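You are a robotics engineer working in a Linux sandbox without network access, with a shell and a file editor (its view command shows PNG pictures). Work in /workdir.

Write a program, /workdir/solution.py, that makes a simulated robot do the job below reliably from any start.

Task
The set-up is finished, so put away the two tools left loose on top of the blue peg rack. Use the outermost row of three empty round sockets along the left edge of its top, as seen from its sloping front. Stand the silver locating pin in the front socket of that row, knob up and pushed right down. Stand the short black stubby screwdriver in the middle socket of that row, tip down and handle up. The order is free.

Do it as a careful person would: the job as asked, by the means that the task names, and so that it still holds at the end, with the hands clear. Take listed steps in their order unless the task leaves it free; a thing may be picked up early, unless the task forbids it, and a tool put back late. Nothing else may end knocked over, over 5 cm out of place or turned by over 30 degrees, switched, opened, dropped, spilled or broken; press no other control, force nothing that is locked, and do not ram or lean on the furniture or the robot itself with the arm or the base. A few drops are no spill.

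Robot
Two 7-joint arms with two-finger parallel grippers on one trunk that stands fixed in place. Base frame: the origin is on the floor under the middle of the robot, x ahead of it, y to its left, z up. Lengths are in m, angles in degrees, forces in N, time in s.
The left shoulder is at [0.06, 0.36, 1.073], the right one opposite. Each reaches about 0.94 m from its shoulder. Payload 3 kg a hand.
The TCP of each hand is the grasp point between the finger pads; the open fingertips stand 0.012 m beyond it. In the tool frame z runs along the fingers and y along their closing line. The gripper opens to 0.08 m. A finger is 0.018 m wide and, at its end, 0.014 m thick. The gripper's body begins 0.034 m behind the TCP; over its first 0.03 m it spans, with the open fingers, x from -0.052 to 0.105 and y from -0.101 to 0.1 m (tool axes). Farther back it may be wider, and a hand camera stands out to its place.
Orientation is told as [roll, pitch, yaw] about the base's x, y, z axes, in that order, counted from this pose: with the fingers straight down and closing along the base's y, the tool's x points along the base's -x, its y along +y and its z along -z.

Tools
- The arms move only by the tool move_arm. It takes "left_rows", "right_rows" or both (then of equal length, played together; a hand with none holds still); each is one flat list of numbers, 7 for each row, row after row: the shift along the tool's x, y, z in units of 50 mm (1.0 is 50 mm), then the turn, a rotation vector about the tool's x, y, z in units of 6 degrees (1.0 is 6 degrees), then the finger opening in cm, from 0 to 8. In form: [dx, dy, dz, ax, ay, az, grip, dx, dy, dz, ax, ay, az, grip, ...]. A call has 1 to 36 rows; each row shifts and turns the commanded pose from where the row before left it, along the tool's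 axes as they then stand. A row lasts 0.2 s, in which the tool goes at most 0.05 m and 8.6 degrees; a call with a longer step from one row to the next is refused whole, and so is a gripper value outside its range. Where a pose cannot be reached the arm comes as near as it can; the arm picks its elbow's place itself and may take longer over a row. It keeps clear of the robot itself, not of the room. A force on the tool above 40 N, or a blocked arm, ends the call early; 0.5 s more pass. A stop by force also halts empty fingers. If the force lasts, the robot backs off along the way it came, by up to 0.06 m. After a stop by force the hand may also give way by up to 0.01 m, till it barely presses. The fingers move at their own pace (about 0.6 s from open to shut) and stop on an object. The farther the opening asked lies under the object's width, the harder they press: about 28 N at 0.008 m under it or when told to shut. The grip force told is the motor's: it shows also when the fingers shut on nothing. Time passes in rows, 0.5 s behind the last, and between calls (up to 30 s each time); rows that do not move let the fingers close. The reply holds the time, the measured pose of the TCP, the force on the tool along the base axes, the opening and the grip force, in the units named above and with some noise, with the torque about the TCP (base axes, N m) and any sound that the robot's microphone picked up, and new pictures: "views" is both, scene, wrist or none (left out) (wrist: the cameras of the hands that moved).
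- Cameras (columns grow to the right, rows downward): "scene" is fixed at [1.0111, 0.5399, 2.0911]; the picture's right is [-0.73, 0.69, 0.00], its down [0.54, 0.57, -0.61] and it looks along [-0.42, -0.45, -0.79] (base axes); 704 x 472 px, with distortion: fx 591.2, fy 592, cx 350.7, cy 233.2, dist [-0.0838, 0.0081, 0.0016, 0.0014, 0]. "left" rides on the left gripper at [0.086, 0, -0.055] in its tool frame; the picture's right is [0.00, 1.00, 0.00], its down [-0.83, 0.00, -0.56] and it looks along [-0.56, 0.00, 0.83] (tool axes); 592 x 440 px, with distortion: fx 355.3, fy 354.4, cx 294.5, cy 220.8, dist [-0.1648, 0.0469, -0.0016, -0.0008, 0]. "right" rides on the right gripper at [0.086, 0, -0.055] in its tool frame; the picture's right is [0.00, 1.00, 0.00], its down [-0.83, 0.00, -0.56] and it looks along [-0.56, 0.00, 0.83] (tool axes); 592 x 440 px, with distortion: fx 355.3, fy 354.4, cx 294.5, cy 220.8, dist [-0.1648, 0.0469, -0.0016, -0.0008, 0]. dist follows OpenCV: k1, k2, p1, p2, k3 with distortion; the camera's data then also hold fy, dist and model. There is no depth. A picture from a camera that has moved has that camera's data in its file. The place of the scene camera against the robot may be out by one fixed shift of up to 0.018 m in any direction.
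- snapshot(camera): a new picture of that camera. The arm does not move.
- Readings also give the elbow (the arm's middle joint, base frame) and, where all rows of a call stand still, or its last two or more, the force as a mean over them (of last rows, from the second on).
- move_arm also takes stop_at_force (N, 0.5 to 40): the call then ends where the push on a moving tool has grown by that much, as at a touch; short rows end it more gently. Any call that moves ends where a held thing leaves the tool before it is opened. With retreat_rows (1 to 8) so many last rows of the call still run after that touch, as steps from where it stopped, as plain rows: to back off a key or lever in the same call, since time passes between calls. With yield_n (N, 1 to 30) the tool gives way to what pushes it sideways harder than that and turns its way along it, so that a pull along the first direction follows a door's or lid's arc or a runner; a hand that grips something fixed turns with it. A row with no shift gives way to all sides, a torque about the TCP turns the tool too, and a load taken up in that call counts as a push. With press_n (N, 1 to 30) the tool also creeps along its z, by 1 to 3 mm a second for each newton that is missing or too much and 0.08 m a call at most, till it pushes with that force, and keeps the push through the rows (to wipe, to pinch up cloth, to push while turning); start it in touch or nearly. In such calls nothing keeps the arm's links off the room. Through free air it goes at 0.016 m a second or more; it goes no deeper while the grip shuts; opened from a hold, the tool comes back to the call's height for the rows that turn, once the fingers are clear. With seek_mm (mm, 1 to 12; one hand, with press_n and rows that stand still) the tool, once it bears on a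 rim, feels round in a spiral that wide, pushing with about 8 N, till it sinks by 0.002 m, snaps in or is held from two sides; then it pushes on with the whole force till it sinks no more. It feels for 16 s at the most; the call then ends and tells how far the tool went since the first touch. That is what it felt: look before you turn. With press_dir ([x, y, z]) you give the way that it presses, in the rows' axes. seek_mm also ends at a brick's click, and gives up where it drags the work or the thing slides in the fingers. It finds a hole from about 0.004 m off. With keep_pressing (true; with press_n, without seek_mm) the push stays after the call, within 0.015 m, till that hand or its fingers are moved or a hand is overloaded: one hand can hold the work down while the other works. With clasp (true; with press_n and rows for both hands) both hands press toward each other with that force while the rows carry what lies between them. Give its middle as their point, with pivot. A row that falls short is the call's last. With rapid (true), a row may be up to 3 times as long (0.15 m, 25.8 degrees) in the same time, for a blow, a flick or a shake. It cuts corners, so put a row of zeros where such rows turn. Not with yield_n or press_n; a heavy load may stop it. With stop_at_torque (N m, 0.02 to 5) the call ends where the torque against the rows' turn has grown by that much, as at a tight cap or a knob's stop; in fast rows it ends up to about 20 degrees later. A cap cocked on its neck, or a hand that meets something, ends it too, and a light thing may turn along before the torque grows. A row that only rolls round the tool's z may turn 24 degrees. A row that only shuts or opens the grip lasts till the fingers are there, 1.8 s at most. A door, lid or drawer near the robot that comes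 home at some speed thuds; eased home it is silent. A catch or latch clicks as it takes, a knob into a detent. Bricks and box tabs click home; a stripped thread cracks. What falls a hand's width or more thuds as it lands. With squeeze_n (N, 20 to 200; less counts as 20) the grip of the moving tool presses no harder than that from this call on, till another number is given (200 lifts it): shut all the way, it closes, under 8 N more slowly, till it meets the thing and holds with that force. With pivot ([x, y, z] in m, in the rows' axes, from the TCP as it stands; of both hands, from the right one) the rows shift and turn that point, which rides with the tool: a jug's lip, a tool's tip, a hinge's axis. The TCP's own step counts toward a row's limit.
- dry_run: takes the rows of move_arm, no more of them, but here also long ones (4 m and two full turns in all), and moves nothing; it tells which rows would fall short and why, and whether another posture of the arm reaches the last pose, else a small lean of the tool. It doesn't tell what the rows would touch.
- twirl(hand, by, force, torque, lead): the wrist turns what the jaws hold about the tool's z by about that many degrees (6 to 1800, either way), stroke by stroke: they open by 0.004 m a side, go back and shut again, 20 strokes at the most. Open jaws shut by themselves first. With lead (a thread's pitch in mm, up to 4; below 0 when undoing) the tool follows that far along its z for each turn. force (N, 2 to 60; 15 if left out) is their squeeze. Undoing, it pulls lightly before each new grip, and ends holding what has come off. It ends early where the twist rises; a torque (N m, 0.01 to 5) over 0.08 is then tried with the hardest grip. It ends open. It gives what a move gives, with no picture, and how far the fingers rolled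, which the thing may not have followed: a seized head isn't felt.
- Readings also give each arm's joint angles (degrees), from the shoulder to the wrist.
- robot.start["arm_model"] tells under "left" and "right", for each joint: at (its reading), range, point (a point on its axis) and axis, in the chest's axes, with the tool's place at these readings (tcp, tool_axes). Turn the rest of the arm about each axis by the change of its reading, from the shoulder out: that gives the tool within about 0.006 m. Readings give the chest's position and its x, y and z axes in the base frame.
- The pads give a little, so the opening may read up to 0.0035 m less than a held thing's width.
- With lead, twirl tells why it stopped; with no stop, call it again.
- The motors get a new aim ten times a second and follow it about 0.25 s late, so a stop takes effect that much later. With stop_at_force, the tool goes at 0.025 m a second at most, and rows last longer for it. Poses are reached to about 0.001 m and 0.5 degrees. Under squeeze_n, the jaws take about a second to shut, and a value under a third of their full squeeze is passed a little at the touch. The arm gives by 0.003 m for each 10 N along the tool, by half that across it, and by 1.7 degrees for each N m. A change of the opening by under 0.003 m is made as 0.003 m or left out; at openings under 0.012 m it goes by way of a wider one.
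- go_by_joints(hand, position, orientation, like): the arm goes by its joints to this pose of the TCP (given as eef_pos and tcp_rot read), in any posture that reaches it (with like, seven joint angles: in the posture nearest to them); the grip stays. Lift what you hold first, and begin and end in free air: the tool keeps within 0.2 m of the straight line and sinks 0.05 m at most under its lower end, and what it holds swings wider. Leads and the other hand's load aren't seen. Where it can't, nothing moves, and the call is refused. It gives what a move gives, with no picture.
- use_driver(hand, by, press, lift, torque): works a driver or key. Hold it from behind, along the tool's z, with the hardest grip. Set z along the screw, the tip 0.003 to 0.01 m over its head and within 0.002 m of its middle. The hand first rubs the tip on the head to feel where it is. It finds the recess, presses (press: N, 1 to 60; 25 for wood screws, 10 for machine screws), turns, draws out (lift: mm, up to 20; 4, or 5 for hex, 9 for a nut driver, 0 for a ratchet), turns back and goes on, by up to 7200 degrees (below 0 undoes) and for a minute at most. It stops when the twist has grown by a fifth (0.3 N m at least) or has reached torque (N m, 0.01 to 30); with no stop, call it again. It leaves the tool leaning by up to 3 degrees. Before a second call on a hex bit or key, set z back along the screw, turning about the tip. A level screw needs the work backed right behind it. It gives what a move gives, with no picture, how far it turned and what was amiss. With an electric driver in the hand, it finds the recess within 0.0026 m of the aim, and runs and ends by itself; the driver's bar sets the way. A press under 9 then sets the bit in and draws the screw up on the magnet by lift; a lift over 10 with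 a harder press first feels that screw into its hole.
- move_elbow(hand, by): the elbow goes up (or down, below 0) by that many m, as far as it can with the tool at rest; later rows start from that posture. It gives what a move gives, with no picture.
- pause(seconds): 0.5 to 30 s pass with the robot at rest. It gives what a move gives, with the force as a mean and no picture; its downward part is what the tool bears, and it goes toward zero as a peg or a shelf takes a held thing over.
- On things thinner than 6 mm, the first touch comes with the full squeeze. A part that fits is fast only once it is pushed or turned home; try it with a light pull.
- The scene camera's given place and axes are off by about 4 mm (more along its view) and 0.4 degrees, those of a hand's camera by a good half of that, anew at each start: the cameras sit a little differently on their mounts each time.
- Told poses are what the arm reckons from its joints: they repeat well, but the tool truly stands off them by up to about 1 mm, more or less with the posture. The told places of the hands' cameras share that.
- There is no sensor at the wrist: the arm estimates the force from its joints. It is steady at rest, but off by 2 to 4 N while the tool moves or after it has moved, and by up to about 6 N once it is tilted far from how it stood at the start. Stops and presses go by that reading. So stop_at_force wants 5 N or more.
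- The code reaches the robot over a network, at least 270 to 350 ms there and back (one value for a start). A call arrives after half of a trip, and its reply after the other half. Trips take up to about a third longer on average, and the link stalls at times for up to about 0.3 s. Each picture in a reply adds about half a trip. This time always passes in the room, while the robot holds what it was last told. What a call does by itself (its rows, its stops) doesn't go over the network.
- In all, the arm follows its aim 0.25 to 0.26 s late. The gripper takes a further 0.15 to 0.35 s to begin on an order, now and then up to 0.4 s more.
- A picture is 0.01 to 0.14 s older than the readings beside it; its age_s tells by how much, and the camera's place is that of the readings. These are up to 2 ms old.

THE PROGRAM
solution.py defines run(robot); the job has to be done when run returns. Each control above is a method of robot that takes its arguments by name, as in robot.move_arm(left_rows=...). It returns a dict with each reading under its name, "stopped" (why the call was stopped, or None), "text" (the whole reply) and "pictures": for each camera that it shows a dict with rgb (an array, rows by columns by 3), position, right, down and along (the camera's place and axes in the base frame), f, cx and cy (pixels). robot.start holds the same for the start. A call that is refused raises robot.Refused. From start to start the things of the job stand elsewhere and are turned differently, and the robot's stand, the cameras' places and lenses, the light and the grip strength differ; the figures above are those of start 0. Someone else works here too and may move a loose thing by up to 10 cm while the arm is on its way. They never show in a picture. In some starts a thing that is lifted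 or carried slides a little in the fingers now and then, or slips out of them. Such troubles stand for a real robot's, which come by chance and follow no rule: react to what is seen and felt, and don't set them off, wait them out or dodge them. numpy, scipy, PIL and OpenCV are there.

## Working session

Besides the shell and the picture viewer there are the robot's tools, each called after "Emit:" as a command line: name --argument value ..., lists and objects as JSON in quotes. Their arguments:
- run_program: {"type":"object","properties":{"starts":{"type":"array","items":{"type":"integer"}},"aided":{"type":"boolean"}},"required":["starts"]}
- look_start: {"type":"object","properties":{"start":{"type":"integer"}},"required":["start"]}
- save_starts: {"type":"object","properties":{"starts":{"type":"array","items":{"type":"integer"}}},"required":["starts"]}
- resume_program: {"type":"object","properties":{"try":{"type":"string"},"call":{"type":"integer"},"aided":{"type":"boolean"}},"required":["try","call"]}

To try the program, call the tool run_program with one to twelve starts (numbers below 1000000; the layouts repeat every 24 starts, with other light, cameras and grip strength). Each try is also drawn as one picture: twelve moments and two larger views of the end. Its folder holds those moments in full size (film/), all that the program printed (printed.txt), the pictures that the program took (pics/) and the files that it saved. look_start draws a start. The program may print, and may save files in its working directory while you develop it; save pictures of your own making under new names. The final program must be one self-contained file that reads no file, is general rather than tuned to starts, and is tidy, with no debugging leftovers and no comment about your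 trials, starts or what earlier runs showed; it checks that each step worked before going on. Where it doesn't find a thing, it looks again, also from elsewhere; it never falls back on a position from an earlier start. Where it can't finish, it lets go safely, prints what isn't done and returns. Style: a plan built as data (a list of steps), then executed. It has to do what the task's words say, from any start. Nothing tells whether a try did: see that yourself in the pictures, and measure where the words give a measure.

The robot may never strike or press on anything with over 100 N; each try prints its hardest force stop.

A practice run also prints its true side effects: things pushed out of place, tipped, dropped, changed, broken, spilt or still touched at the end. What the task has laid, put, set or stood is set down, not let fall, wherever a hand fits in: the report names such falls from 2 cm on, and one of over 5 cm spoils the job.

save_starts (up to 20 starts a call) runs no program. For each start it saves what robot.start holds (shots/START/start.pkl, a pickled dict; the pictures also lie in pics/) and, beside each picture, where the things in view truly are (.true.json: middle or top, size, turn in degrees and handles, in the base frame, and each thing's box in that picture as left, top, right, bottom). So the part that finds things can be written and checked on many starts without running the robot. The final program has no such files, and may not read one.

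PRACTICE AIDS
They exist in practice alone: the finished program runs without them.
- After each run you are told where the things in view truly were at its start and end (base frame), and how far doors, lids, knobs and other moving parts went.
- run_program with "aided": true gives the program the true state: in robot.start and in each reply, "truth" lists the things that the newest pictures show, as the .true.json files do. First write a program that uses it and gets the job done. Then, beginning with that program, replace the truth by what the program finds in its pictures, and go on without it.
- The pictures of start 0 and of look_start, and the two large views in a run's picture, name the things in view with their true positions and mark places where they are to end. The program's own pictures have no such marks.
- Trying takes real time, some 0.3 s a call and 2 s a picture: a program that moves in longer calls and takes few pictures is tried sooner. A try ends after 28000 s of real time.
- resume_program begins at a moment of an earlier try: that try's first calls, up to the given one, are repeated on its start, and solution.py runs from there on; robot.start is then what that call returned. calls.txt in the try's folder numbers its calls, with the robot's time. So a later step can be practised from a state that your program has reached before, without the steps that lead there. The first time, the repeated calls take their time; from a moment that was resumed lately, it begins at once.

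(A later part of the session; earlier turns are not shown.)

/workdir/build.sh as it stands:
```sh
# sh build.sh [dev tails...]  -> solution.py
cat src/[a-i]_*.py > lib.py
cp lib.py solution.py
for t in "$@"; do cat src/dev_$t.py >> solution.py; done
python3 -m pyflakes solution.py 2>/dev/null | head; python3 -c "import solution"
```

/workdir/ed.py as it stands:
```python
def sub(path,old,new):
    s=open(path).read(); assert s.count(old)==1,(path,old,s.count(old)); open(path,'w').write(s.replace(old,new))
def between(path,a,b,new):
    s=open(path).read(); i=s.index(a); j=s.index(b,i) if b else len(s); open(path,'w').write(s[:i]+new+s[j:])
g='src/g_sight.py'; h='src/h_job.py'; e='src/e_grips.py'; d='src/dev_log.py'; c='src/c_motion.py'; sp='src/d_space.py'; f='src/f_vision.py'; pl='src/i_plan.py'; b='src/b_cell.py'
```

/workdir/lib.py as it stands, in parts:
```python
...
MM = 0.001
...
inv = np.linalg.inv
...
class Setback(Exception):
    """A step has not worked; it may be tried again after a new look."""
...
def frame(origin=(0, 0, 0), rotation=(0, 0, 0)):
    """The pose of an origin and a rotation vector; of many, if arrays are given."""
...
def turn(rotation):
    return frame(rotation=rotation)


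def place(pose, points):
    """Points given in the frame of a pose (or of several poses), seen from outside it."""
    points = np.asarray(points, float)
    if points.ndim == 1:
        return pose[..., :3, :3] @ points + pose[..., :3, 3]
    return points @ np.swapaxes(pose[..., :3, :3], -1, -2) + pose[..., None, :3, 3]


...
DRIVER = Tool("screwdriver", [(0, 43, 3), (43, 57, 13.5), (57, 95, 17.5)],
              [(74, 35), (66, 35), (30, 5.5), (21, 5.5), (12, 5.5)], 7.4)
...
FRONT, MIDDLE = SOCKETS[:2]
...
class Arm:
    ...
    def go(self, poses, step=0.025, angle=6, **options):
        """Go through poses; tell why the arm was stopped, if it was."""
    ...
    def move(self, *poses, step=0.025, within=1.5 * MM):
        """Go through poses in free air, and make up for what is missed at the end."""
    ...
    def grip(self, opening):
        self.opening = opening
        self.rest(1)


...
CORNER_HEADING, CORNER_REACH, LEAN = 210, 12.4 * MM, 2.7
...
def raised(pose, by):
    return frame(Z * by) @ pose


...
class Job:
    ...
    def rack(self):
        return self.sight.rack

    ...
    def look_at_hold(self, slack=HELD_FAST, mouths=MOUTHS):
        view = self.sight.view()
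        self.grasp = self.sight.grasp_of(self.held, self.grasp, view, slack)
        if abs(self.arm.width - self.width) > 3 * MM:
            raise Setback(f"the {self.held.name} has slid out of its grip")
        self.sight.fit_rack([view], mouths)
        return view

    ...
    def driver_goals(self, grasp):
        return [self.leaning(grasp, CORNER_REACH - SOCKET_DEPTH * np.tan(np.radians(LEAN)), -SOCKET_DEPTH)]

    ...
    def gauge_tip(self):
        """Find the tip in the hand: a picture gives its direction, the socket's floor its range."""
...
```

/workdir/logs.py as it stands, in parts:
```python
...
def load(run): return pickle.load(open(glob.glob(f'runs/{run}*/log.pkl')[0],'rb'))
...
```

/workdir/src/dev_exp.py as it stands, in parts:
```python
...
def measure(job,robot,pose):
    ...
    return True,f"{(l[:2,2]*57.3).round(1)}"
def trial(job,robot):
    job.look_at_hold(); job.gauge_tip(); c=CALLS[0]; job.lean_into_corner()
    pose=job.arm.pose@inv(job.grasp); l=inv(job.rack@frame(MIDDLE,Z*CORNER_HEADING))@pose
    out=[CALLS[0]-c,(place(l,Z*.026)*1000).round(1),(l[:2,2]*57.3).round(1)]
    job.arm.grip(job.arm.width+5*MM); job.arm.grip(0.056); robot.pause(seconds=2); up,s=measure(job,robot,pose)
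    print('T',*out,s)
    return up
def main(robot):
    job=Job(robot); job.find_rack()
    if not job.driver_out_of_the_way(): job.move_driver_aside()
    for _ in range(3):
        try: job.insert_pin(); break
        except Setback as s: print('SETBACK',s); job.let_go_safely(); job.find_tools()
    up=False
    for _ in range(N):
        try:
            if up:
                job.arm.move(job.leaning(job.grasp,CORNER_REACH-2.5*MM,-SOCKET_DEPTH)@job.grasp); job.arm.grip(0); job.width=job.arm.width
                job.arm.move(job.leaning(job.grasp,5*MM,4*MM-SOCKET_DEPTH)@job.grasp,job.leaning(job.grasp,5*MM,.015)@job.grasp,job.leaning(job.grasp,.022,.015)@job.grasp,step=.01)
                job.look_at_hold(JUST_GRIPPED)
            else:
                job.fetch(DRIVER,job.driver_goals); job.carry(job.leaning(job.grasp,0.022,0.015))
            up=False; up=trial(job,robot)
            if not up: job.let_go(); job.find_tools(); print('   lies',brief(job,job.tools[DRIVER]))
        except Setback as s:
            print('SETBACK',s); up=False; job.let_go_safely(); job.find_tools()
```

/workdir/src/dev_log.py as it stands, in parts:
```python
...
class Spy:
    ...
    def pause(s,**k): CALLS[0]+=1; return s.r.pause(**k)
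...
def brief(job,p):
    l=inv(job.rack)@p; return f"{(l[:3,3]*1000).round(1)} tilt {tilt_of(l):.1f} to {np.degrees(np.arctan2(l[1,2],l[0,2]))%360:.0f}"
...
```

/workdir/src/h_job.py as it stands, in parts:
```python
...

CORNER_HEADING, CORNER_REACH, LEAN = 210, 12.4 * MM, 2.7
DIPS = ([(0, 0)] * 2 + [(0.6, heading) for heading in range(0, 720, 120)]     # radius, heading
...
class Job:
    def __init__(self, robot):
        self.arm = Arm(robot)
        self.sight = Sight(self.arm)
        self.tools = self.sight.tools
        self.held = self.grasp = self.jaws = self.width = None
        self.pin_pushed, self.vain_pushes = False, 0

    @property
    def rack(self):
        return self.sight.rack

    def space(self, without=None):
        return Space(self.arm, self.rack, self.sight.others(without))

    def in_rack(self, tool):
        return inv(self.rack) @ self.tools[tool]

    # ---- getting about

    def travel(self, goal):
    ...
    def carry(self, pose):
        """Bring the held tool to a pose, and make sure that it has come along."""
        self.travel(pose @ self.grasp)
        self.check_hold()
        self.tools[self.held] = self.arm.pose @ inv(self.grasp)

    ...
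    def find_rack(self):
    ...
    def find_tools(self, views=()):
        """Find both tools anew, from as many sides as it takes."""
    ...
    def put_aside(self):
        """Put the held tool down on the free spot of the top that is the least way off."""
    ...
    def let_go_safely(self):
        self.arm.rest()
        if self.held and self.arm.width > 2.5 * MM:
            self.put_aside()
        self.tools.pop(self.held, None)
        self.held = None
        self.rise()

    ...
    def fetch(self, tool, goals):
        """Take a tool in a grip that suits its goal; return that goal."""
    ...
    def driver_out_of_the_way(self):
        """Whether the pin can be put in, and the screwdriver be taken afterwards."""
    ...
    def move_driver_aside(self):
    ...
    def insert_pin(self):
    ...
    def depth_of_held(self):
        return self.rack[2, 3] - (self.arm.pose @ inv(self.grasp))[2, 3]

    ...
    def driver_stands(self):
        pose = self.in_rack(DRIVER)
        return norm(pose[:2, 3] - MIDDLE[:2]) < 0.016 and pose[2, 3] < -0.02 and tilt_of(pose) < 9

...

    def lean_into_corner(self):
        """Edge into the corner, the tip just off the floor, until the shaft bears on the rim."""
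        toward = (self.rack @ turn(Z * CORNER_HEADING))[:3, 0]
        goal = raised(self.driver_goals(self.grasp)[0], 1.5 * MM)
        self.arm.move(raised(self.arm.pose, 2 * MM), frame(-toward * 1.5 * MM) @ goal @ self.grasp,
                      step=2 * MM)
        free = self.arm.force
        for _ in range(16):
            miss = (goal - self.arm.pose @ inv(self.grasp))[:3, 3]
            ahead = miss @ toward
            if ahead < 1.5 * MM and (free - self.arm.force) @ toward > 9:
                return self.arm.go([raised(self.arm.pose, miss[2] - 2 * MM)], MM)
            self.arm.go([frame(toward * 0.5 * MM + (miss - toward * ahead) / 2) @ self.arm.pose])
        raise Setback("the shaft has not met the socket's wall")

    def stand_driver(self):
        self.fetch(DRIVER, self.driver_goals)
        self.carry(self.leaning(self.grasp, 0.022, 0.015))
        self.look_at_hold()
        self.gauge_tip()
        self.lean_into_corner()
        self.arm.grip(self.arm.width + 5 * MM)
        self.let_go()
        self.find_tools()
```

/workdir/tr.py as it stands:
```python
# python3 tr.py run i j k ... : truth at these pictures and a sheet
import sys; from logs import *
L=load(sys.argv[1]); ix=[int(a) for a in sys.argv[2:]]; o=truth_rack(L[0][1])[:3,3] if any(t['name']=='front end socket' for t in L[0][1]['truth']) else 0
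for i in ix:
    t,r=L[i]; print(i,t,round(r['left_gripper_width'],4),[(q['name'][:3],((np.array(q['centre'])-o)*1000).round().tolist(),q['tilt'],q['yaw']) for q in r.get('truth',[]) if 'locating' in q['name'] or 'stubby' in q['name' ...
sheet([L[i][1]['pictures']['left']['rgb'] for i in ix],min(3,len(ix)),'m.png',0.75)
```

Emit:
run_program --starts '[10]' --aided true

```text
start 10: the program ran to its end; ended at 1005 s after 487 calls; force stops 0; side effects: none; picture: runs/034_start10/film.png
truly, at the start (base frame, m): aluminium locating pin middle [0.812, 0.177, 1.084], turned 101.0 degrees; front end socket top [0.651, 0.15, 1.024], turned -90.0 degrees; stubby screwdriver middle [0.691, 0.153, 1.066], turned -95.0 degrees; centre end socket top [0.751, 0.15, 1.024], turned -90.0 degrees; black tube clamp screw middle [0.509, -0.066, 1.33], turned to 0.0 degrees (shut -540.0, open 4680.0); black tube clamp screw middle [0.524, -0.145, 1.334], turned to 0.0 degrees (shut -360.0, open 4860.0); black tube clamp head middle [0.517, -0.073, 1.194], turned to -0.0 degrees (shut -166.0, open 174.0); black tube clamp head middle [0.528, -0.148, 1.197], turned to -0.0 degrees (shut -169.0, open 171.0); black tube clamp screw middle [0.517, -0.255, 1.331], turned to 0.0 degrees (shut -630.0, open 4590.0); black tube clamp pad middle [0.52, -0.075, 1.154], slid to 0.0 (shut -0.007, open 0.053); black tube clamp pad middle [0.53, -0.149, 1.158], slid to 0.0 (shut -0.005, open 0.054); black tube clamp head middle [0.522, -0.254, 1.196], turned to 0.0 degrees (shut -170.0, open 170.0); black tube clamp arm middle [0.644, -0.051, 1.201], slid to 0.0 (shut -0.083, open 0.087); black tube clamp pad middle [0.524, -0.254, 1.155], slid to 0.0 (shut -0.008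, open 0.052); black tube clamp screw middle [0.518, -0.341, 1.329], turned to 0.0 degrees (shut -810.0, open 4410.0); black tube clamp arm middle [0.657, -0.15, 1.201], slid to 0.0 (shut -0.073, open 0.097)
truly, at the end (base frame, m): aluminium locating pin middle [0.651, 0.15, 1.06], turned -79.0 degrees; front end socket top [0.651, 0.15, 1.024], turned -90.0 degrees; stubby screwdriver middle [0.72, 0.164, 1.064], turned -37.0 degrees; centre end socket top [0.751, 0.15, 1.024], turned -90.0 degrees; black tube clamp screw middle [0.509, -0.066, 1.33], turned to 0.0 degrees (shut -540.0, open 4680.0); black tube clamp screw middle [0.524, -0.145, 1.334], turned to 0.0 degrees (shut -360.0, open 4860.0); locking bolt head middle [0.651, 0.05, 1.097], turned to -0.0 degrees (shut 0.0, open 360.0); locking bolt head middle [0.751, 0.05, 1.097], turned to -0.0 degrees (shut 0.0, open 360.0); black tube clamp head middle [0.517, -0.073, 1.194], turned to -0.0 degrees (shut -166.0, open 174.0); black tube clamp arm middle [0.644, -0.051, 1.201], slid to 0.0 (shut -0.083, open 0.087); locking bolt middle [0.651, 0.05, 1.051], turned -60.0 degrees; black tube clamp head middle [0.528, -0.148, 1.197], turned to -0.0 degrees (shut -169.0, open 171.0); black tube clamp screw middle [0.517, -0.255, 1.331], turned to 0.0 degrees (shut -630.0, open 4590.0); black tube clamp middle [0.646, -0.051, 1.124], turned -80.0 degrees; locking bolt middle [0.751, 0.05, 1.051], turned -60.0 degrees; black tube clamp pad middle [0.52, -0.075, 1.154], slid to 0.0 (shut -0.007, open 0.053)
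truly, parts that move: black tube clamp screw turns from -540 (shut) to 4680 (open) degrees: 0 at the start, 0 to 0 on the way, 0 at the end; black tube clamp screw turns from -360 (shut) to 4860 (open) degrees: 0 at the start, 0 to 0 on the way, 0 at the end; black tube clamp head turns from -166 (shut) to 174 (open) degrees: -0 at the start, -0 to -0 on the way, -0 at the end; black tube clamp head turns from -169 (shut) to 171 (open) degrees: -0 at the start, -0 to -0 on the way, -0 at the end; black tube clamp screw turns from -630 (shut) to 4590 (open) degrees: 0 at the start, 0 to 0 on the way, 0 at the end; black tube clamp pad slides from -7 (shut) to 53 (open) mm: 0 at the start, 0 to 0 on the way, 0 at the end; black tube clamp pad slides from -5 (shut) to 54 (open) mm: 0 at the start, 0 to 0 on the way, 0 at the end; black tube clamp head turns from -170 (shut) to 170 (open) degrees: 0 at the start, 0 to 0 on the way, 0 at the end
T 14 [13.   0.4  1.3] [3.4 0. ] FELL [ -8. -33.  16.]
   lies [106.2  11.8   4.8] tilt 80.9 to 255
T 16 [12.6 -0.4  1.7] [ 3.9 -0.7] FELL [-23.  29.  14.]
   lies [113.4  -2.4   7.2] tilt 82.7 to 135
T 17 [13.4 -0.6  0.1] [ 3.5 -0.5] [2.4 0.7]
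SETBACK the shaft has not met the socket's wall
T 16 [13.7 -0.5  1.1] [ 3.5 -0.1] FELL [-21.  -9.  20.]
   lies [112.   -7.5   7.7] tilt 82.5 to 156
T 15 [13.1 -0.6  1.1] [ 3.6 -0.4] FELL [-27.  21.  14.]
   lies [112.5  -7.4   7.8] tilt 82.6 to 149
T 17 [13.4 -0.5  0.4] [ 3.6 -0.5] [ 3.5 -1.7]
T 16 [13.3 -0.6  0.6] [ 4.  -0.5] FELL [-31.  14.  14.]
   lies [111.9  -7.    7.6] tilt 82.4 to 150
```

```bash
cd /workdir
python3 - <<'E'
from ed import *
x='src/dev_exp.py'
between(x,"def trial(","def main(",'''def lean(job,v):
    arm=job.arm; toward=(job.rack@turn(Z*CORNER_HEADING))[:3,0]; goal=job.driver_goals(job.grasp)[0]
    miss=lambda g:(g-arm.pose@inv(job.grasp))[:3,3]
    if v=='C':
        g=frame(toward*.4*MM)@goal@job.grasp
        arm.move(raised(arm.pose,1.5*MM)); free=arm.force
        arm.move(raised(g,MM),step=2*MM,within=.3*MM); arm.move(g,within=.2*MM); return free
    up=1.5*MM if v in 'AD' else 0.0
    arm.move(raised(arm.pose,2*MM),frame(-toward*1.5*MM+Z*max(up,.7*MM))@goal@job.grasp,step=2*MM); free=arm.force
    for _ in range(20):
        m=miss(raised(goal,up)); a=m@toward
        if a<1.5*MM and (free-arm.force)@toward>7: break
        arm.go([frame(toward*.5*MM+(m-toward*a)/2)@arm.pose])
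    for _ in range(12):
        if miss(goal)[2]>-.4*MM and (arm.force-free)[2]>5: break
        arm.go([raised(arm.pose,-.6*MM)])
    if v=='D': arm.go([frame(-toward*1*MM)@arm.pose])
    return free
def trial(job,robot,v):
    job.look_at_hold(); job.gauge_tip(); c=CALLS[0]; free=lean(job,v)
    B=job.rack@frame(MIDDLE,Z*CORNER_HEADING)
    pose=job.arm.pose@inv(job.grasp); l=inv(B)@pose
    out=[v,CALLS[0]-c,(place(l,Z*.026)*1000).round(1),(l[:2,2]*57.3).round(1),'F',((job.arm.force-free)@B[:3,:3]).round(),measure(job,robot,pose)[1]]
    job.arm.grip(job.arm.width+5*MM); job.arm.grip(0.056); robot.pause(seconds=2); up,s=measure(job,robot,pose)
    print('T',*out,s)
    return up
''')
sub(x,"for _ in range(N):","for v in 'ABCD'*4:")
sub(x,"trial(job,robot)\n","trial(job,robot,v)\n")
sub(x,"; print('   lies',brief(job,job.tools[DRIVER]))","")
E
sh build.sh log exp
```

```text
(no output)
```

Emit:
run_program --starts '[10]' --aided true

```text
start 10: the program ran to its end; ended at 1123 s after 599 calls; force stops 0; side effects: none; picture: runs/035_start10/film.png
truly, at the start (base frame, m): aluminium locating pin middle [0.812, 0.177, 1.084], turned 101.0 degrees; front end socket top [0.651, 0.15, 1.024], turned -90.0 degrees; stubby screwdriver middle [0.691, 0.153, 1.066], turned -95.0 degrees; centre end socket top [0.751, 0.15, 1.024], turned -90.0 degrees; black tube clamp screw middle [0.509, -0.066, 1.33], turned to 0.0 degrees (shut -540.0, open 4680.0); black tube clamp screw middle [0.524, -0.145, 1.334], turned to 0.0 degrees (shut -360.0, open 4860.0); black tube clamp head middle [0.517, -0.073, 1.194], turned to -0.0 degrees (shut -166.0, open 174.0); black tube clamp head middle [0.528, -0.148, 1.197], turned to -0.0 degrees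 (shut -169.0, open 171.0); black tube clamp screw middle [0.517, -0.255, 1.331], turned to 0.0 degrees (shut -630.0, open 4590.0); black tube clamp pad middle [0.52, -0.075, 1.154], slid to 0.0 (shut -0.007, open 0.053); black tube clamp pad middle [0.53, -0.149, 1.158], slid to 0.0 (shut -0.005, open 0.054); black tube clamp head middle [0.522, -0.254, 1.196], turned to 0.0 degrees (shut -170.0, open 170.0); black tube clamp arm middle [0.644, -0.051, 1.201], slid to 0.0 (shut -0.083, open 0.087); black tube clamp pad middle [0.524, -0.254, 1.155], slid to 0.0 (shut -0.008, open 0.052); black tube clamp screw middle [0.518, -0.341, 1.329], turned to 0.0 degrees (shut -810.0, open 4410.0); black tube clamp arm middle [0.657, -0.15, 1.201], slid to 0.0 (shut -0.073, open 0.097)
truly, at the end (base frame, m): aluminium locating pin middle [0.651, 0.15, 1.06], turned -79.0 degrees; front end socket top [0.651, 0.15, 1.024], turned -90.0 degrees; stubby screwdriver middle [0.737, 0.147, 1.072], turned 51.0 degrees; centre end socket top [0.751, 0.15, 1.024], turned -90.0 degrees; locking bolt head middle [0.751, 0.05, 1.097], turned to -0.0 degrees (shut 0.0, open 360.0); black tube clamp screw middle [0.509, -0.066, 1.33], turned to 0.0 degrees (shut -540.0, open 4680.0); locking bolt middle [0.751, 0.05, 1.051], turned -60.0 degrees; locking bolt head middle [0.651, 0.05, 1.097], turned to -0.0 degrees (shut 0.0, open 360.0); locking bolt middle [0.651, 0.05, 1.051], turned -60.0 degrees; black tube clamp screw middle [0.524, -0.145, 1.334], turned to 0.0 degrees (shut -360.0, open 4860.0); black tube clamp head middle [0.517, -0.073, 1.194], turned to -0.0 degrees (shut -166.0, open 174.0); locking bolt head middle [0.751, -0.05, 1.097], turned to -0.0 degrees (shut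 0.0, open 360.0); locking bolt middle [0.751, -0.05, 1.051], turned -60.0 degrees; black tube clamp head middle [0.528, -0.148, 1.197], turned to -0.0 degrees (shut -169.0, open 171.0); black tube clamp middle [0.646, -0.051, 1.124], turned -80.0 degrees; black tube clamp pad middle [0.78, -0.061, 1.154], slid to 0.0 (shut -0.012, open 0.046)
truly, parts that move: black tube clamp screw turns from -540 (shut) to 4680 (open) degrees: 0 at the start, 0 to 0 on the way, 0 at the end; black tube clamp screw turns from -360 (shut) to 4860 (open) degrees: 0 at the start, 0 to 0 on the way, 0 at the end; black tube clamp head turns from -166 (shut) to 174 (open) degrees: -0 at the start, -0 to -0 on the way, -0 at the end; black tube clamp head turns from -169 (shut) to 171 (open) degrees: -0 at the start, -0 to -0 on the way, -0 at the end; black tube clamp screw turns from -630 (shut) to 4590 (open) degrees: 0 at the start, 0 to 0 on the way, 0 at the end; black tube clamp pad slides from -7 (shut) to 53 (open) mm: 0 at the start, 0 to 0 on the way, 0 at the end; black tube clamp pad slides from -5 (shut) to 54 (open) mm: 0 at the start, 0 to 0 on the way, 0 at the end; black tube clamp head turns from -170 (shut) to 170 (open) degrees: 0 at the start, 0 to 0 on the way, 0 at the end
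SETBACK the screwdriver is no longer where it was
T B 19 [12.1 -0.8 -0.1] [ 3.7 -0. ] F [-7.  3.  6.] [ 3.5 -1.3] [ 4.  -0.6]
T C 9 [12.3 -0.5 -0.1] [2.9 0.1] F [-9.  3.  3.] [ 1.4 -1. ] [ 3.  -0.9]
T D 19 [12.9 -0.1 -0.4] [ 3.2 -0.6] F [-5.  3.  6.] [ 3.6 -1.3] [ 3.2 -1.8]
T A 19 [13.  -0.3  0. ] [ 3.6 -0.7] F [-10.   4.   5.] [ 3.5 -2.2] [ 3.8 -2. ]
T B 17 [13.2  0.1  0.1] [ 3.4 -0.1] F [-7.  2.  6.] [ 3.8 -2. ] [ 4.1 -1.2]
T C 9 [12.4 -0.3 -0.1] [2.9 0. ] F [-4.  0.  2.] [ 3.2 -0.9] [5.1 3.2]
T D 21 [12.9  0.  -0.3] [ 3.6 -0.7] F [-5.  3.  7.] [ 4.2 -0. ] [4.4 0.4]
T A 20 [12.7  0.4 -0.4] [ 3.6 -0.3] F [-7.  4.  6.] [4.4 0.3] [4.5 0.6]
T B 16 [12.8 -0.4 -0.1] [ 3.3 -0.3] F [-6.  3.  6.] [ 3.6 -0.8] [ 3.7 -0.2]
T C 9 [12.7 -0.2  0.1] [ 2.6 -0.1] F [-5.  3.  3.] [ 4.3 -0.9] [ 3.9 -0.3]
T D 25 [14.7  0.7  0. ] [ 3.4 -0.4] F [-6.  2.  5.] [ 4.8 -1. ] [ 4.8 -0. ]
T A 19 [13.6  0.6 -0.3] [ 3.6 -0. ] F [-7.  2.  6.] [ 4.8 -0. ] FELL [ -7. -33.  16.]
T B 16 [12.7 -0.8 -0.3] [ 3.2 -0.3] F [-5.  0.  6.] [4.1 0.5] [ 4.1 -0.2]
T C 9 [12.9 -0.1 -0.2] [2.5 0.2] F [-4.  2.  1.] [ 2.9 -0.7] [ 3.  -0.6]
T D 24 [13.8 -1.3 -0.3] [3.4 0. ] F [-4. -1.  6.] [ 3.  -2.2] [ 3.2 -1.4]
```

```bash
cd /workdir
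python3 - <<'E'
from ed import *
between(h,"    def lean_into_corner(self):","    def stand_driver(self):",'''    def lean_into_corner(self):
        """Edge along the floor until the shaft bears on the corner, and press the tip down."""
        toward = (self.rack @ turn(Z * CORNER_HEADING))[:3, 0]
        goal = self.driver_goals(self.grasp)[0]
        short = frame(Z * 0.7 * MM - toward * 1.5 * MM) @ goal
        self.arm.move(raised(self.arm.pose, 2 * MM), short @ self.grasp, step=2 * MM)
        free = self.arm.force
        for _ in range(30):
            miss, push = (goal - self.held_pose)[:3, 3], free - self.arm.force
            ahead = miss @ toward
            if ahead > -0.6 * MM and (ahead > 1.5 * MM or push @ toward < 6):
                step = toward * 0.5 * MM + (miss - toward * ahead) / 2
            elif miss[2] < -0.3 * MM or push @ -Z < 4:
                step = -Z * 0.6 * MM
            else:
                return
            self.arm.go([frame(step) @ self.arm.pose])
        raise Setback("the screwdriver has not come to rest in the socket")

''')
sub(h,"210, 12.4 * MM, 2.7","210, 12.4 * MM, 2.2")
s=open(h).read().replace("(self.arm.pose @ inv(self.grasp))","self.held_pose").replace("self.arm.pose @ inv(self.grasp)","self.held_pose")
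s=s.replace("    def space(self, without","    @property\n    def held_pose(self):\n        return self.arm.pose @ inv(self.grasp)\n\n    def space(self, without")
open(h,'w').write(s)
E
grep -n "held_pose" src/h_job.py
cat > src/dev_exp.py <<'E'


# ---- dev margins
N=8
OUT=[]
_lc=Job.lean_into_corner
def lc(job):
    c=CALLS[0]; _lc(job); l=inv(job.rack@frame(MIDDLE,Z*CORNER_HEADING))@job.held_pose
    OUT[:]=[CALLS[0]-c,(place(l,Z*.026)*1000).round(1),(l[:2,2]*57.3).round(1)]
Job.lean_into_corner=lc
def main(robot):
    job=Job(robot); job.find_rack()
    if not job.driver_out_of_the_way(): job.move_driver_aside()
    for _ in range(3):
        try: job.insert_pin(); break
        except Setback as s: print('SETBACK',s); job.let_go_safely(); job.find_tools()
    for _ in range(N):
        try:
            if job.driver_stands():
                job.fetch(DRIVER,job.driver_goals); job.put_aside(); job.find_tools()
            job.stand_driver()
            l=inv(job.rack@frame(MIDDLE,Z*CORNER_HEADING))@job.tools[DRIVER]
            t=[t for t in robot.shot['truth'] if 'stubby' in t['name']]
            print('T',*OUT,job.driver_stands(),(place(l,Z*.026)*1000).round(1),(l[:2,2]*57.3).round(1),t and ((np.array(t[0]['centre'])-place(job.rack,MIDDLE))*1000).round())
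        except Setback as s:
            print('SETBACK',s); job.let_go_safely(); job.find_tools()
E
sh build.sh log exp
```

```text
42:    def held_pose(self):
67:        self.tools[self.held] = self.held_pose
175:        self.tools[self.held] = self.held_pose
190:            spots = [uprighted(self.held_pose, place(spot, Z * PIN.holds[0, 0]) - Z * 0.016) for spot in spots]
194:            shell_of(tool, self.held_pose)))), step=8 * MM)
282:        return self.rack[2, 3] - self.held_pose[2, 3]
346:            miss, push = (goal - self.held_pose)[:3, 3], free - self.arm.force
```

Emit:
run_program --starts '[5]' --aided true

```text
start 5: the program ran to its end; ended at 2216 s after 921 calls; force stops 0; side effects: none; picture: runs/036_start5/film.png
truly, at the start (base frame, m): aluminium locating pin middle [0.771, 0.098, 1.084], turned -111.0 degrees; front end socket top [0.701, 0.1, 1.024], turned -90.0 degrees; stubby screwdriver middle [0.85, 0.108, 1.066], turned 103.0 degrees; centre end socket top [0.801, 0.1, 1.024], turned -90.0 degrees; black tube clamp screw middle [0.559, -0.116, 1.33], turned to 0.0 degrees (shut -540.0, open 4680.0); black tube clamp screw middle [0.574, -0.195, 1.334], turned to 0.0 degrees (shut -360.0, open 4860.0); black tube clamp head middle [0.567, -0.123, 1.194], turned to -0.0 degrees (shut -166.0, open 174.0); black tube clamp screw middle [0.567, -0.305, 1.331], turned to 0.0 degrees (shut -630.0, open 4590.0); black tube clamp head middle [0.578, -0.198, 1.197], turned to -0.0 degrees (shut -169.0, open 171.0); black tube clamp pad middle [0.57, -0.125, 1.154], slid to 0.0 (shut -0.007, open 0.053); black tube clamp pad middle [0.58, -0.199, 1.158], slid to 0.0 (shut -0.005, open 0.054); black tube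 clamp head middle [0.572, -0.304, 1.196], turned to 0.0 degrees (shut -170.0, open 170.0); black tube clamp arm middle [0.694, -0.101, 1.201], slid to 0.0 (shut -0.083, open 0.087); black tube clamp screw middle [0.568, -0.391, 1.329], turned to 0.0 degrees (shut -810.0, open 4410.0); black tube clamp arm middle [0.707, -0.2, 1.201], slid to 0.0 (shut -0.073, open 0.097); black tube clamp pad middle [0.574, -0.304, 1.155], slid to 0.0 (shut -0.008, open 0.052)
truly, at the end (base frame, m): aluminium locating pin middle [0.7, 0.1, 1.06], turned -52.0 degrees; front end socket top [0.701, 0.1, 1.024], turned -90.0 degrees; stubby screwdriver middle [0.787, 0.098, 1.072], turned 86.0 degrees; centre end socket top [0.801, 0.1, 1.024], turned -90.0 degrees; black tube clamp screw middle [0.559, -0.116, 1.33], turned to 0.0 degrees (shut -540.0, open 4680.0); black tube clamp screw middle [0.574, -0.195, 1.334], turned to 0.0 degrees (shut -360.0, open 4860.0); locking bolt head middle [0.801, 0.0, 1.097], turned to -0.0 degrees (shut 0.0, open 360.0); locking bolt head middle [0.701, 0.0, 1.097], turned to -0.0 degrees (shut 0.0, open 360.0); black tube clamp arm middle [0.694, -0.101, 1.201], slid to 0.0 (shut -0.083, open 0.087); black tube clamp head middle [0.83, -0.109, 1.2], turned to -0.0 degrees (shut -168.0, open 172.0); locking bolt middle [0.801, 0.0, 1.051], turned -60.0 degrees; black tube clamp middle [0.696, -0.101, 1.124], turned -80.0 degrees; locking bolt middle [0.701, 0.0, 1.051], turned -60.0 degrees; black tube clamp pad middle [0.83, -0.11, 1.154], slid to 0.0 (shut -0.012, open 0.046); black tube clamp screw middle [0.829, -0.104, 1.33], turned to 0.0 degrees (shut -1080.0, open 4140.0); black tube clamp head middle [0.567, -0.123, 1.194], turned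 to -0.0 degrees (shut -166.0, open 174.0)
truly, parts that move: black tube clamp screw turns from -540 (shut) to 4680 (open) degrees: 0 at the start, 0 to 0 on the way, 0 at the end; black tube clamp screw turns from -360 (shut) to 4860 (open) degrees: 0 at the start, 0 to 0 on the way, 0 at the end; black tube clamp head turns from -166 (shut) to 174 (open) degrees: -0 at the start, -0 to -0 on the way, -0 at the end; black tube clamp screw turns from -630 (shut) to 4590 (open) degrees: 0 at the start, 0 to 0 on the way, 0 at the end; black tube clamp head turns from -169 (shut) to 171 (open) degrees: -0 at the start, -0 to -0 on the way, -0 at the end; black tube clamp pad slides from -7 (shut) to 53 (open) mm: 0 at the start, 0 to 0 on the way, 0 at the end; black tube clamp pad slides from -5 (shut) to 54 (open) mm: 0 at the start, 0 to 0 on the way, 0 at the end; black tube clamp head turns from -170 (shut) to 170 (open) degrees: 0 at the start, 0 to 0 on the way, 0 at the end
SETBACK the pin has not found the socket
T 18 [12.7  0.2  0.1] [ 3.  -0.5] True [14.1 -0.8  0.4] [ 3. -0.] [-14.  -5.  22.]
T 21 [13.5 -0.3 -0.3] [ 3.3 -0. ] True [12.7  0.4  0.9] [ 4.2 -1.5] [-14.  -4.  22.]
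T 17 [12.5 -1.5 -0.2] [ 2.5 -0.2] True [13.1 -1.4  0.9] [ 2.9 -1.4] [-10.  -9.  22.]
T 15 [12.5 -0.1 -0.1] [ 2.7 -0.6] True [12.8  0.1  1. ] [ 2.9 -0.9] [-14.  -4.  22.]
T 14 [13.3 -0.5 -0.3] [ 2.9 -0.4] True [13.5 -1.3  0.2] [ 2.9 -0.3] [-15.  -4.  22.]
T 13 [12.3 -0.   0.1] [ 2.8 -0.4] True [12.5 -0.3  0.8] [5.1 2. ] [-10. -12.  22.]
T 16 [11.8 -0.4  0.1] [ 3.  -0.4] True [13.5 -2.1  0.6] [ 2.5 -0.7] [-10.  -8.  22.]
T 14 [12.1  0.   0. ] [ 3.3 -0.4] True [11.9 -1.   0.5] [ 3.4 -0.8] [-14.  -3.  22.]
```

```bash
cd /workdir
sed -n 1,45p runs/036_start5/trace.txt | cut -c1-150; grep -E "gauge_tip" runs/036_start5/trace.txt | cut -c1-120
```

```text
[0 p0] __init__ None
[4 p2] find_tools scr [140.   54.4   6.7] tilt 82.7 to 282 | pin [69.6 -1.7 -0.1] tilt 1.1 to 343 scr2:0.39 pin2:0.38
[4 p2] find_rack [ 699.9  101.4 1052.1] mount [0.1 1.3 1.3]
[4 p2] choose 0.9 True [ -4. -10. -22.] hold 42 
[11 p3] take w 0.0319 score 0.39
[12 p4] look_at_hold [ 8.1  0.9 41.7] pitch 11.9 roll -0.4 slid/kept 0.37/0.36
[14 p5] look_at_hold [ 7.7  0.9 41.5] pitch 11.9 roll -0.1 slid/kept 0.36/0.37
[16 p5] depth_of_held -0.9
[18 p5] depth_of_held -1.0
[20 p5] depth_of_held -0.7
[22 p5] depth_of_held -0.8
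[24 p5] depth_of_held -0.7
[26 p5] depth_of_held -0.6
[28 p5] depth_of_held -0.7
[30 p5] depth_of_held -0.6
[32 p5] depth_of_held -0.7
[34 p5] depth_of_held -0.9
[36 p5] depth_of_held -1.1
[38 p5] depth_of_held -0.6
[40 p5] depth_of_held -0.3
[42 p5] depth_of_held -0.7
[44 p5] depth_of_held -0.8
[46 p5] depth_of_held -0.2
SETBACK the pin has not found the socket
[58 p7] find_tools scr [139.8  54.7   6.2] tilt 82.7 to 282 | pin [46.1 -3.  -0.7] tilt 1.4 to 312 scr2:0.4 pin2:0.25
[58 p7] choose 0.5 True [ -7.  -8. -45.] hold 42 
[65 p8] take w 0.0315 score 0.4
[66 p9] look_at_hold [ 9.3 -0.  39.3] pitch 11.5 roll 0.1 slid/kept 0.4/0.39
[68 p10] look_at_hold [ 9.1  0.1 39.6] pitch 11.5 roll -0.0 slid/kept 0.44/0.44
[70 p10] depth_of_held -1.1
[72 p10] depth_of_held -1.0
[74 p10] depth_of_held -0.9
[76 p10] depth_of_held -0.8
[78 p10] depth_of_held -0.8
[80 p10] depth_of_held -0.9
[82 p10] depth_of_held -0.7
[84 p10] depth_of_held -0.9
[86 p10] depth_of_held -0.7
[88 p10] depth_of_held 3.6
[105 p16] find_tools scr [139.6  54.2   6.4] tilt 82.7 to 282 | pin [  0.3  -0.1 -20.5] tilt 1.5 to 131 scr2:0.4 pin2:0.16? pin3:0.15? pin3:0.15? pin3
[105 p16] insert_pin [  0.3  -0.1 -20.5] tilt 1.5 to 131 0.22
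[105 p16] choose 18.5 False [-27. -14. -79.] hold 75 [106.7  85.6   6.5] tilt 82.6 to 240
[112 p17] take w 0.0334 score 0.31
[117 p18] relay [106.3  88.1   6.5] tilt 83.3 to 241
[117 p18] choose 7.8 False [  11.  -14. -117.] hold 75 [194.   -3.1   6.5] tilt 82.6 to 160
[143 p24] gauge_tip [47.7 -0.4 58. ] pitch 41.8 roll 0.7 slid/kept 0.3/0.28
[216 p40] gauge_tip [47.8 -1.  56.5] pitch 41.3 roll 0.6 slid/kept 0.28/0.28
[303 p58] gauge_tip [46.3  0.5 60.9] pitch 42.5 roll -0.2 slid/kept 0.25/0.25
[402 p81] gauge_tip [50.4  0.9 55. ] pitch 42.0 roll -0.6 slid/kept 0.28/0.29
[471 p97] gauge_tip [48.1 -0.1 56.4] pitch 41.3 roll -0.6 slid/kept 0.25/0.26
[551 p115] gauge_tip [48.8 -0.3 56.6] pitch 42.5 roll 0.6 slid/kept 0.31/0.29
[619 p131] gauge_tip [47.9  1.7 56.9] pitch 42.5 roll -0.9 slid/kept 0.34/0.32
[714 p154] gauge_tip [46.  -1.8 59.9] pitch 42.4 roll 1.3 slid/kept 0.27/0.26
```

```bash
cd /workdir; cat logs.py; python3 tr.py 036 3 4 5 8 9 10; python3 - <<'E'
from logs import *
L=load('036')
for i in (3,4,5,8,9,10): print(i,L[i][1]['left_eef_pos'],L[i][1]['left_tcp_rot'],[(q['name'][:3],q['centre'],q['tilt']) for q in L[i][1]['truth'] if 'locating' in q['name'] or 'front end' in q['name']])
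E
```

```text
import pickle,glob,numpy as np,cv2
import glob
def load(run): return pickle.load(open(glob.glob(f'runs/{run}*/log.pkl')[0],'rb'))
def pic(run,tag,cam='left',k=0): return [r for t,r in load(run) if t==tag][k]['pictures'][cam]
def sheet(ims,cols,out,scale=1):
    h=max(i.shape[0] for i in ims); w=max(i.shape[1] for i in ims); rows=-(-len(ims)//cols)
    m=np.zeros((rows*h,cols*w,3),np.uint8)
    for k,i in enumerate(ims):
        if i.ndim==2: i=np.dstack([i]*3)
        m[k//cols*h:k//cols*h+i.shape[0],k%cols*w:k%cols*w+i.shape[1]]=i
    if scale!=1: m=cv2.resize(m,None,fx=scale,fy=scale,interpolation=cv2.INTER_AREA if scale<1 else cv2.INTER_CUBIC)
    cv2.imwrite(out,m[...,::-1])
import lib as S
def truth_rack(r):
    f=[t for t in r['truth'] if t['name']=='front end socket']; return S.frame([*f[0]['top'][:2],1.05])
def truth_pin(r):
    t=[t for t in r['truth'] if 'locating pin' in t['name']]
    return S.frame(np.array(t[0]['centre'])-S.Z*0.034) if t else None
def truth_sd(r):
    t=[t for t in r['truth'] if 'stubby' in t['name']]
    if not t: return None
    t=t[0]; c=np.array(t['centre']); d=S.unit(c-t['handles'][0]); ya=np.radians(t['yaw']); h=np.array([np.cos(ya),np.sin(ya),0]); h*=np.sign(h@d)
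    return S.frame(c+0.0475*h-0.0095*S.Z, S.Z*np.degrees(np.arctan2(-h[1],-h[0])))@S.turn(S.Y*82.6)@S.frame((-0.0001,0.0012,0.0001),(0.67,0,0))
def hand_of(r):
    return S.frame(r['left_eef_pos'],S.Rotation.from_euler('xyz',r['left_tcp_rot'],degrees=True).as_rotvec(degrees=True))@S.HAND_DOWN
def overlay(rgb,view,pts,k=3,half=None,col=(255,0,0)):
    u,v,_=view.project(pts); cu,cv=int(u.mean()),int(v.mean()); half=half or int(max(np.ptp(u),np.ptp(v))/2+12)
    M=np.array([[k,0,-k*(cu-half)],[0,k,-k*(cv-half)]],float)
    im=cv2.warpAffine(rgb,M,(2*half*k,2*half*k),flags=cv2.INTER_CUBIC)
    for a,b in zip(u,v): cv2.circle(im,(int(round(k*(a-cu+half))),int(round(k*(b-cv+half)))),k-1,col,-1)
    return im
RUNS=[f'026_start{s}' for s in (26,5,33,19,38,3,10,28)]+['024_start0']
SOCK=S.Discs([(c,14.3*S.MM) for c in S.SOCKETS])
def calib(L):
    rack=truth_rack(L[0][1])
    views=[S.View(r['pictures']['left']) for t,r in L if t in('start','survey0','survey1','pin_pre','sd_pre','sd_high','pin_away','relay_pre','relay_away')]
    spread=np.diag(np.array([.5,.5,.5,.01,.01,.1,2,2,2,.25,.25,.25])**2)
    f=S.fit(SOCK,rack,views,spread,np.eye(4)); return f.pose,f.mount
def view_of(r,mount=None,cam='left'):
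    v=S.View(r['pictures'][cam])
    if mount is not None: v.camera=v.told@mount
    return v
def square(im,n=360): return cv2.resize(im,(n,n),interpolation=cv2.INTER_AREA)
class FakeArm: pass
def sight_of(L):
    s=S.Sight(FakeArm()); s.rack,s.mount=calib(L); return s
def full_view(r):
    v=S.View(r['pictures']['left']); v.fingers=np.split(S.place(hand_of(r),S.finger_points(r['left_gripper_width'])),2); return v
def err(pose,true):
    d=S.inv(true)@pose
    return np.r_[(S.place(pose,S.Z*.045)-S.place(true,S.Z*.045))*1000,S.norm(S.swing(S.Z,d[:3,2]))].round(1)
3 insert_pin/take 0.054 [('alu', [70.0, -2.0, 34.0], 0, -111.0), ('stu', [149.0, 8.0, 16.0], 0, 103.0)]
4 insert_pin/look_at_hold 0.0319 [('alu', [70.0, -1.0, 49.0], 0, -111.0), ('stu', [149.0, 8.0, 16.0], 0, 103.0)]
5 insert_pin/look_at_hold 0.0319 [('alu', [0.0, 2.0, 50.0], 0, -52.0), ('stu', [149.0, 8.0, 16.0], 0, 103.0)]
8 insert_pin/take 0.054 [('alu', [47.0, -4.0, 34.0], 0, -51.0), ('stu', [149.0, 8.0, 16.0], 0, 103.0)]
9 insert_pin/look_at_hold 0.0315 [('alu', [47.0, -3.0, 49.0], 0, -51.0), ('stu', [149.0, 8.0, 16.0], 0, 103.0)]
10 insert_pin/look_at_hold 0.0315 [('alu', [1.0, -1.0, 48.0], 0, -51.0), ('stu', [149.0, 8.0, 16.0], 0, 103.0)]Traceback (most recent call last):
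  File "<stdin>", line 3, in <module>
KeyError: 'centre'
```

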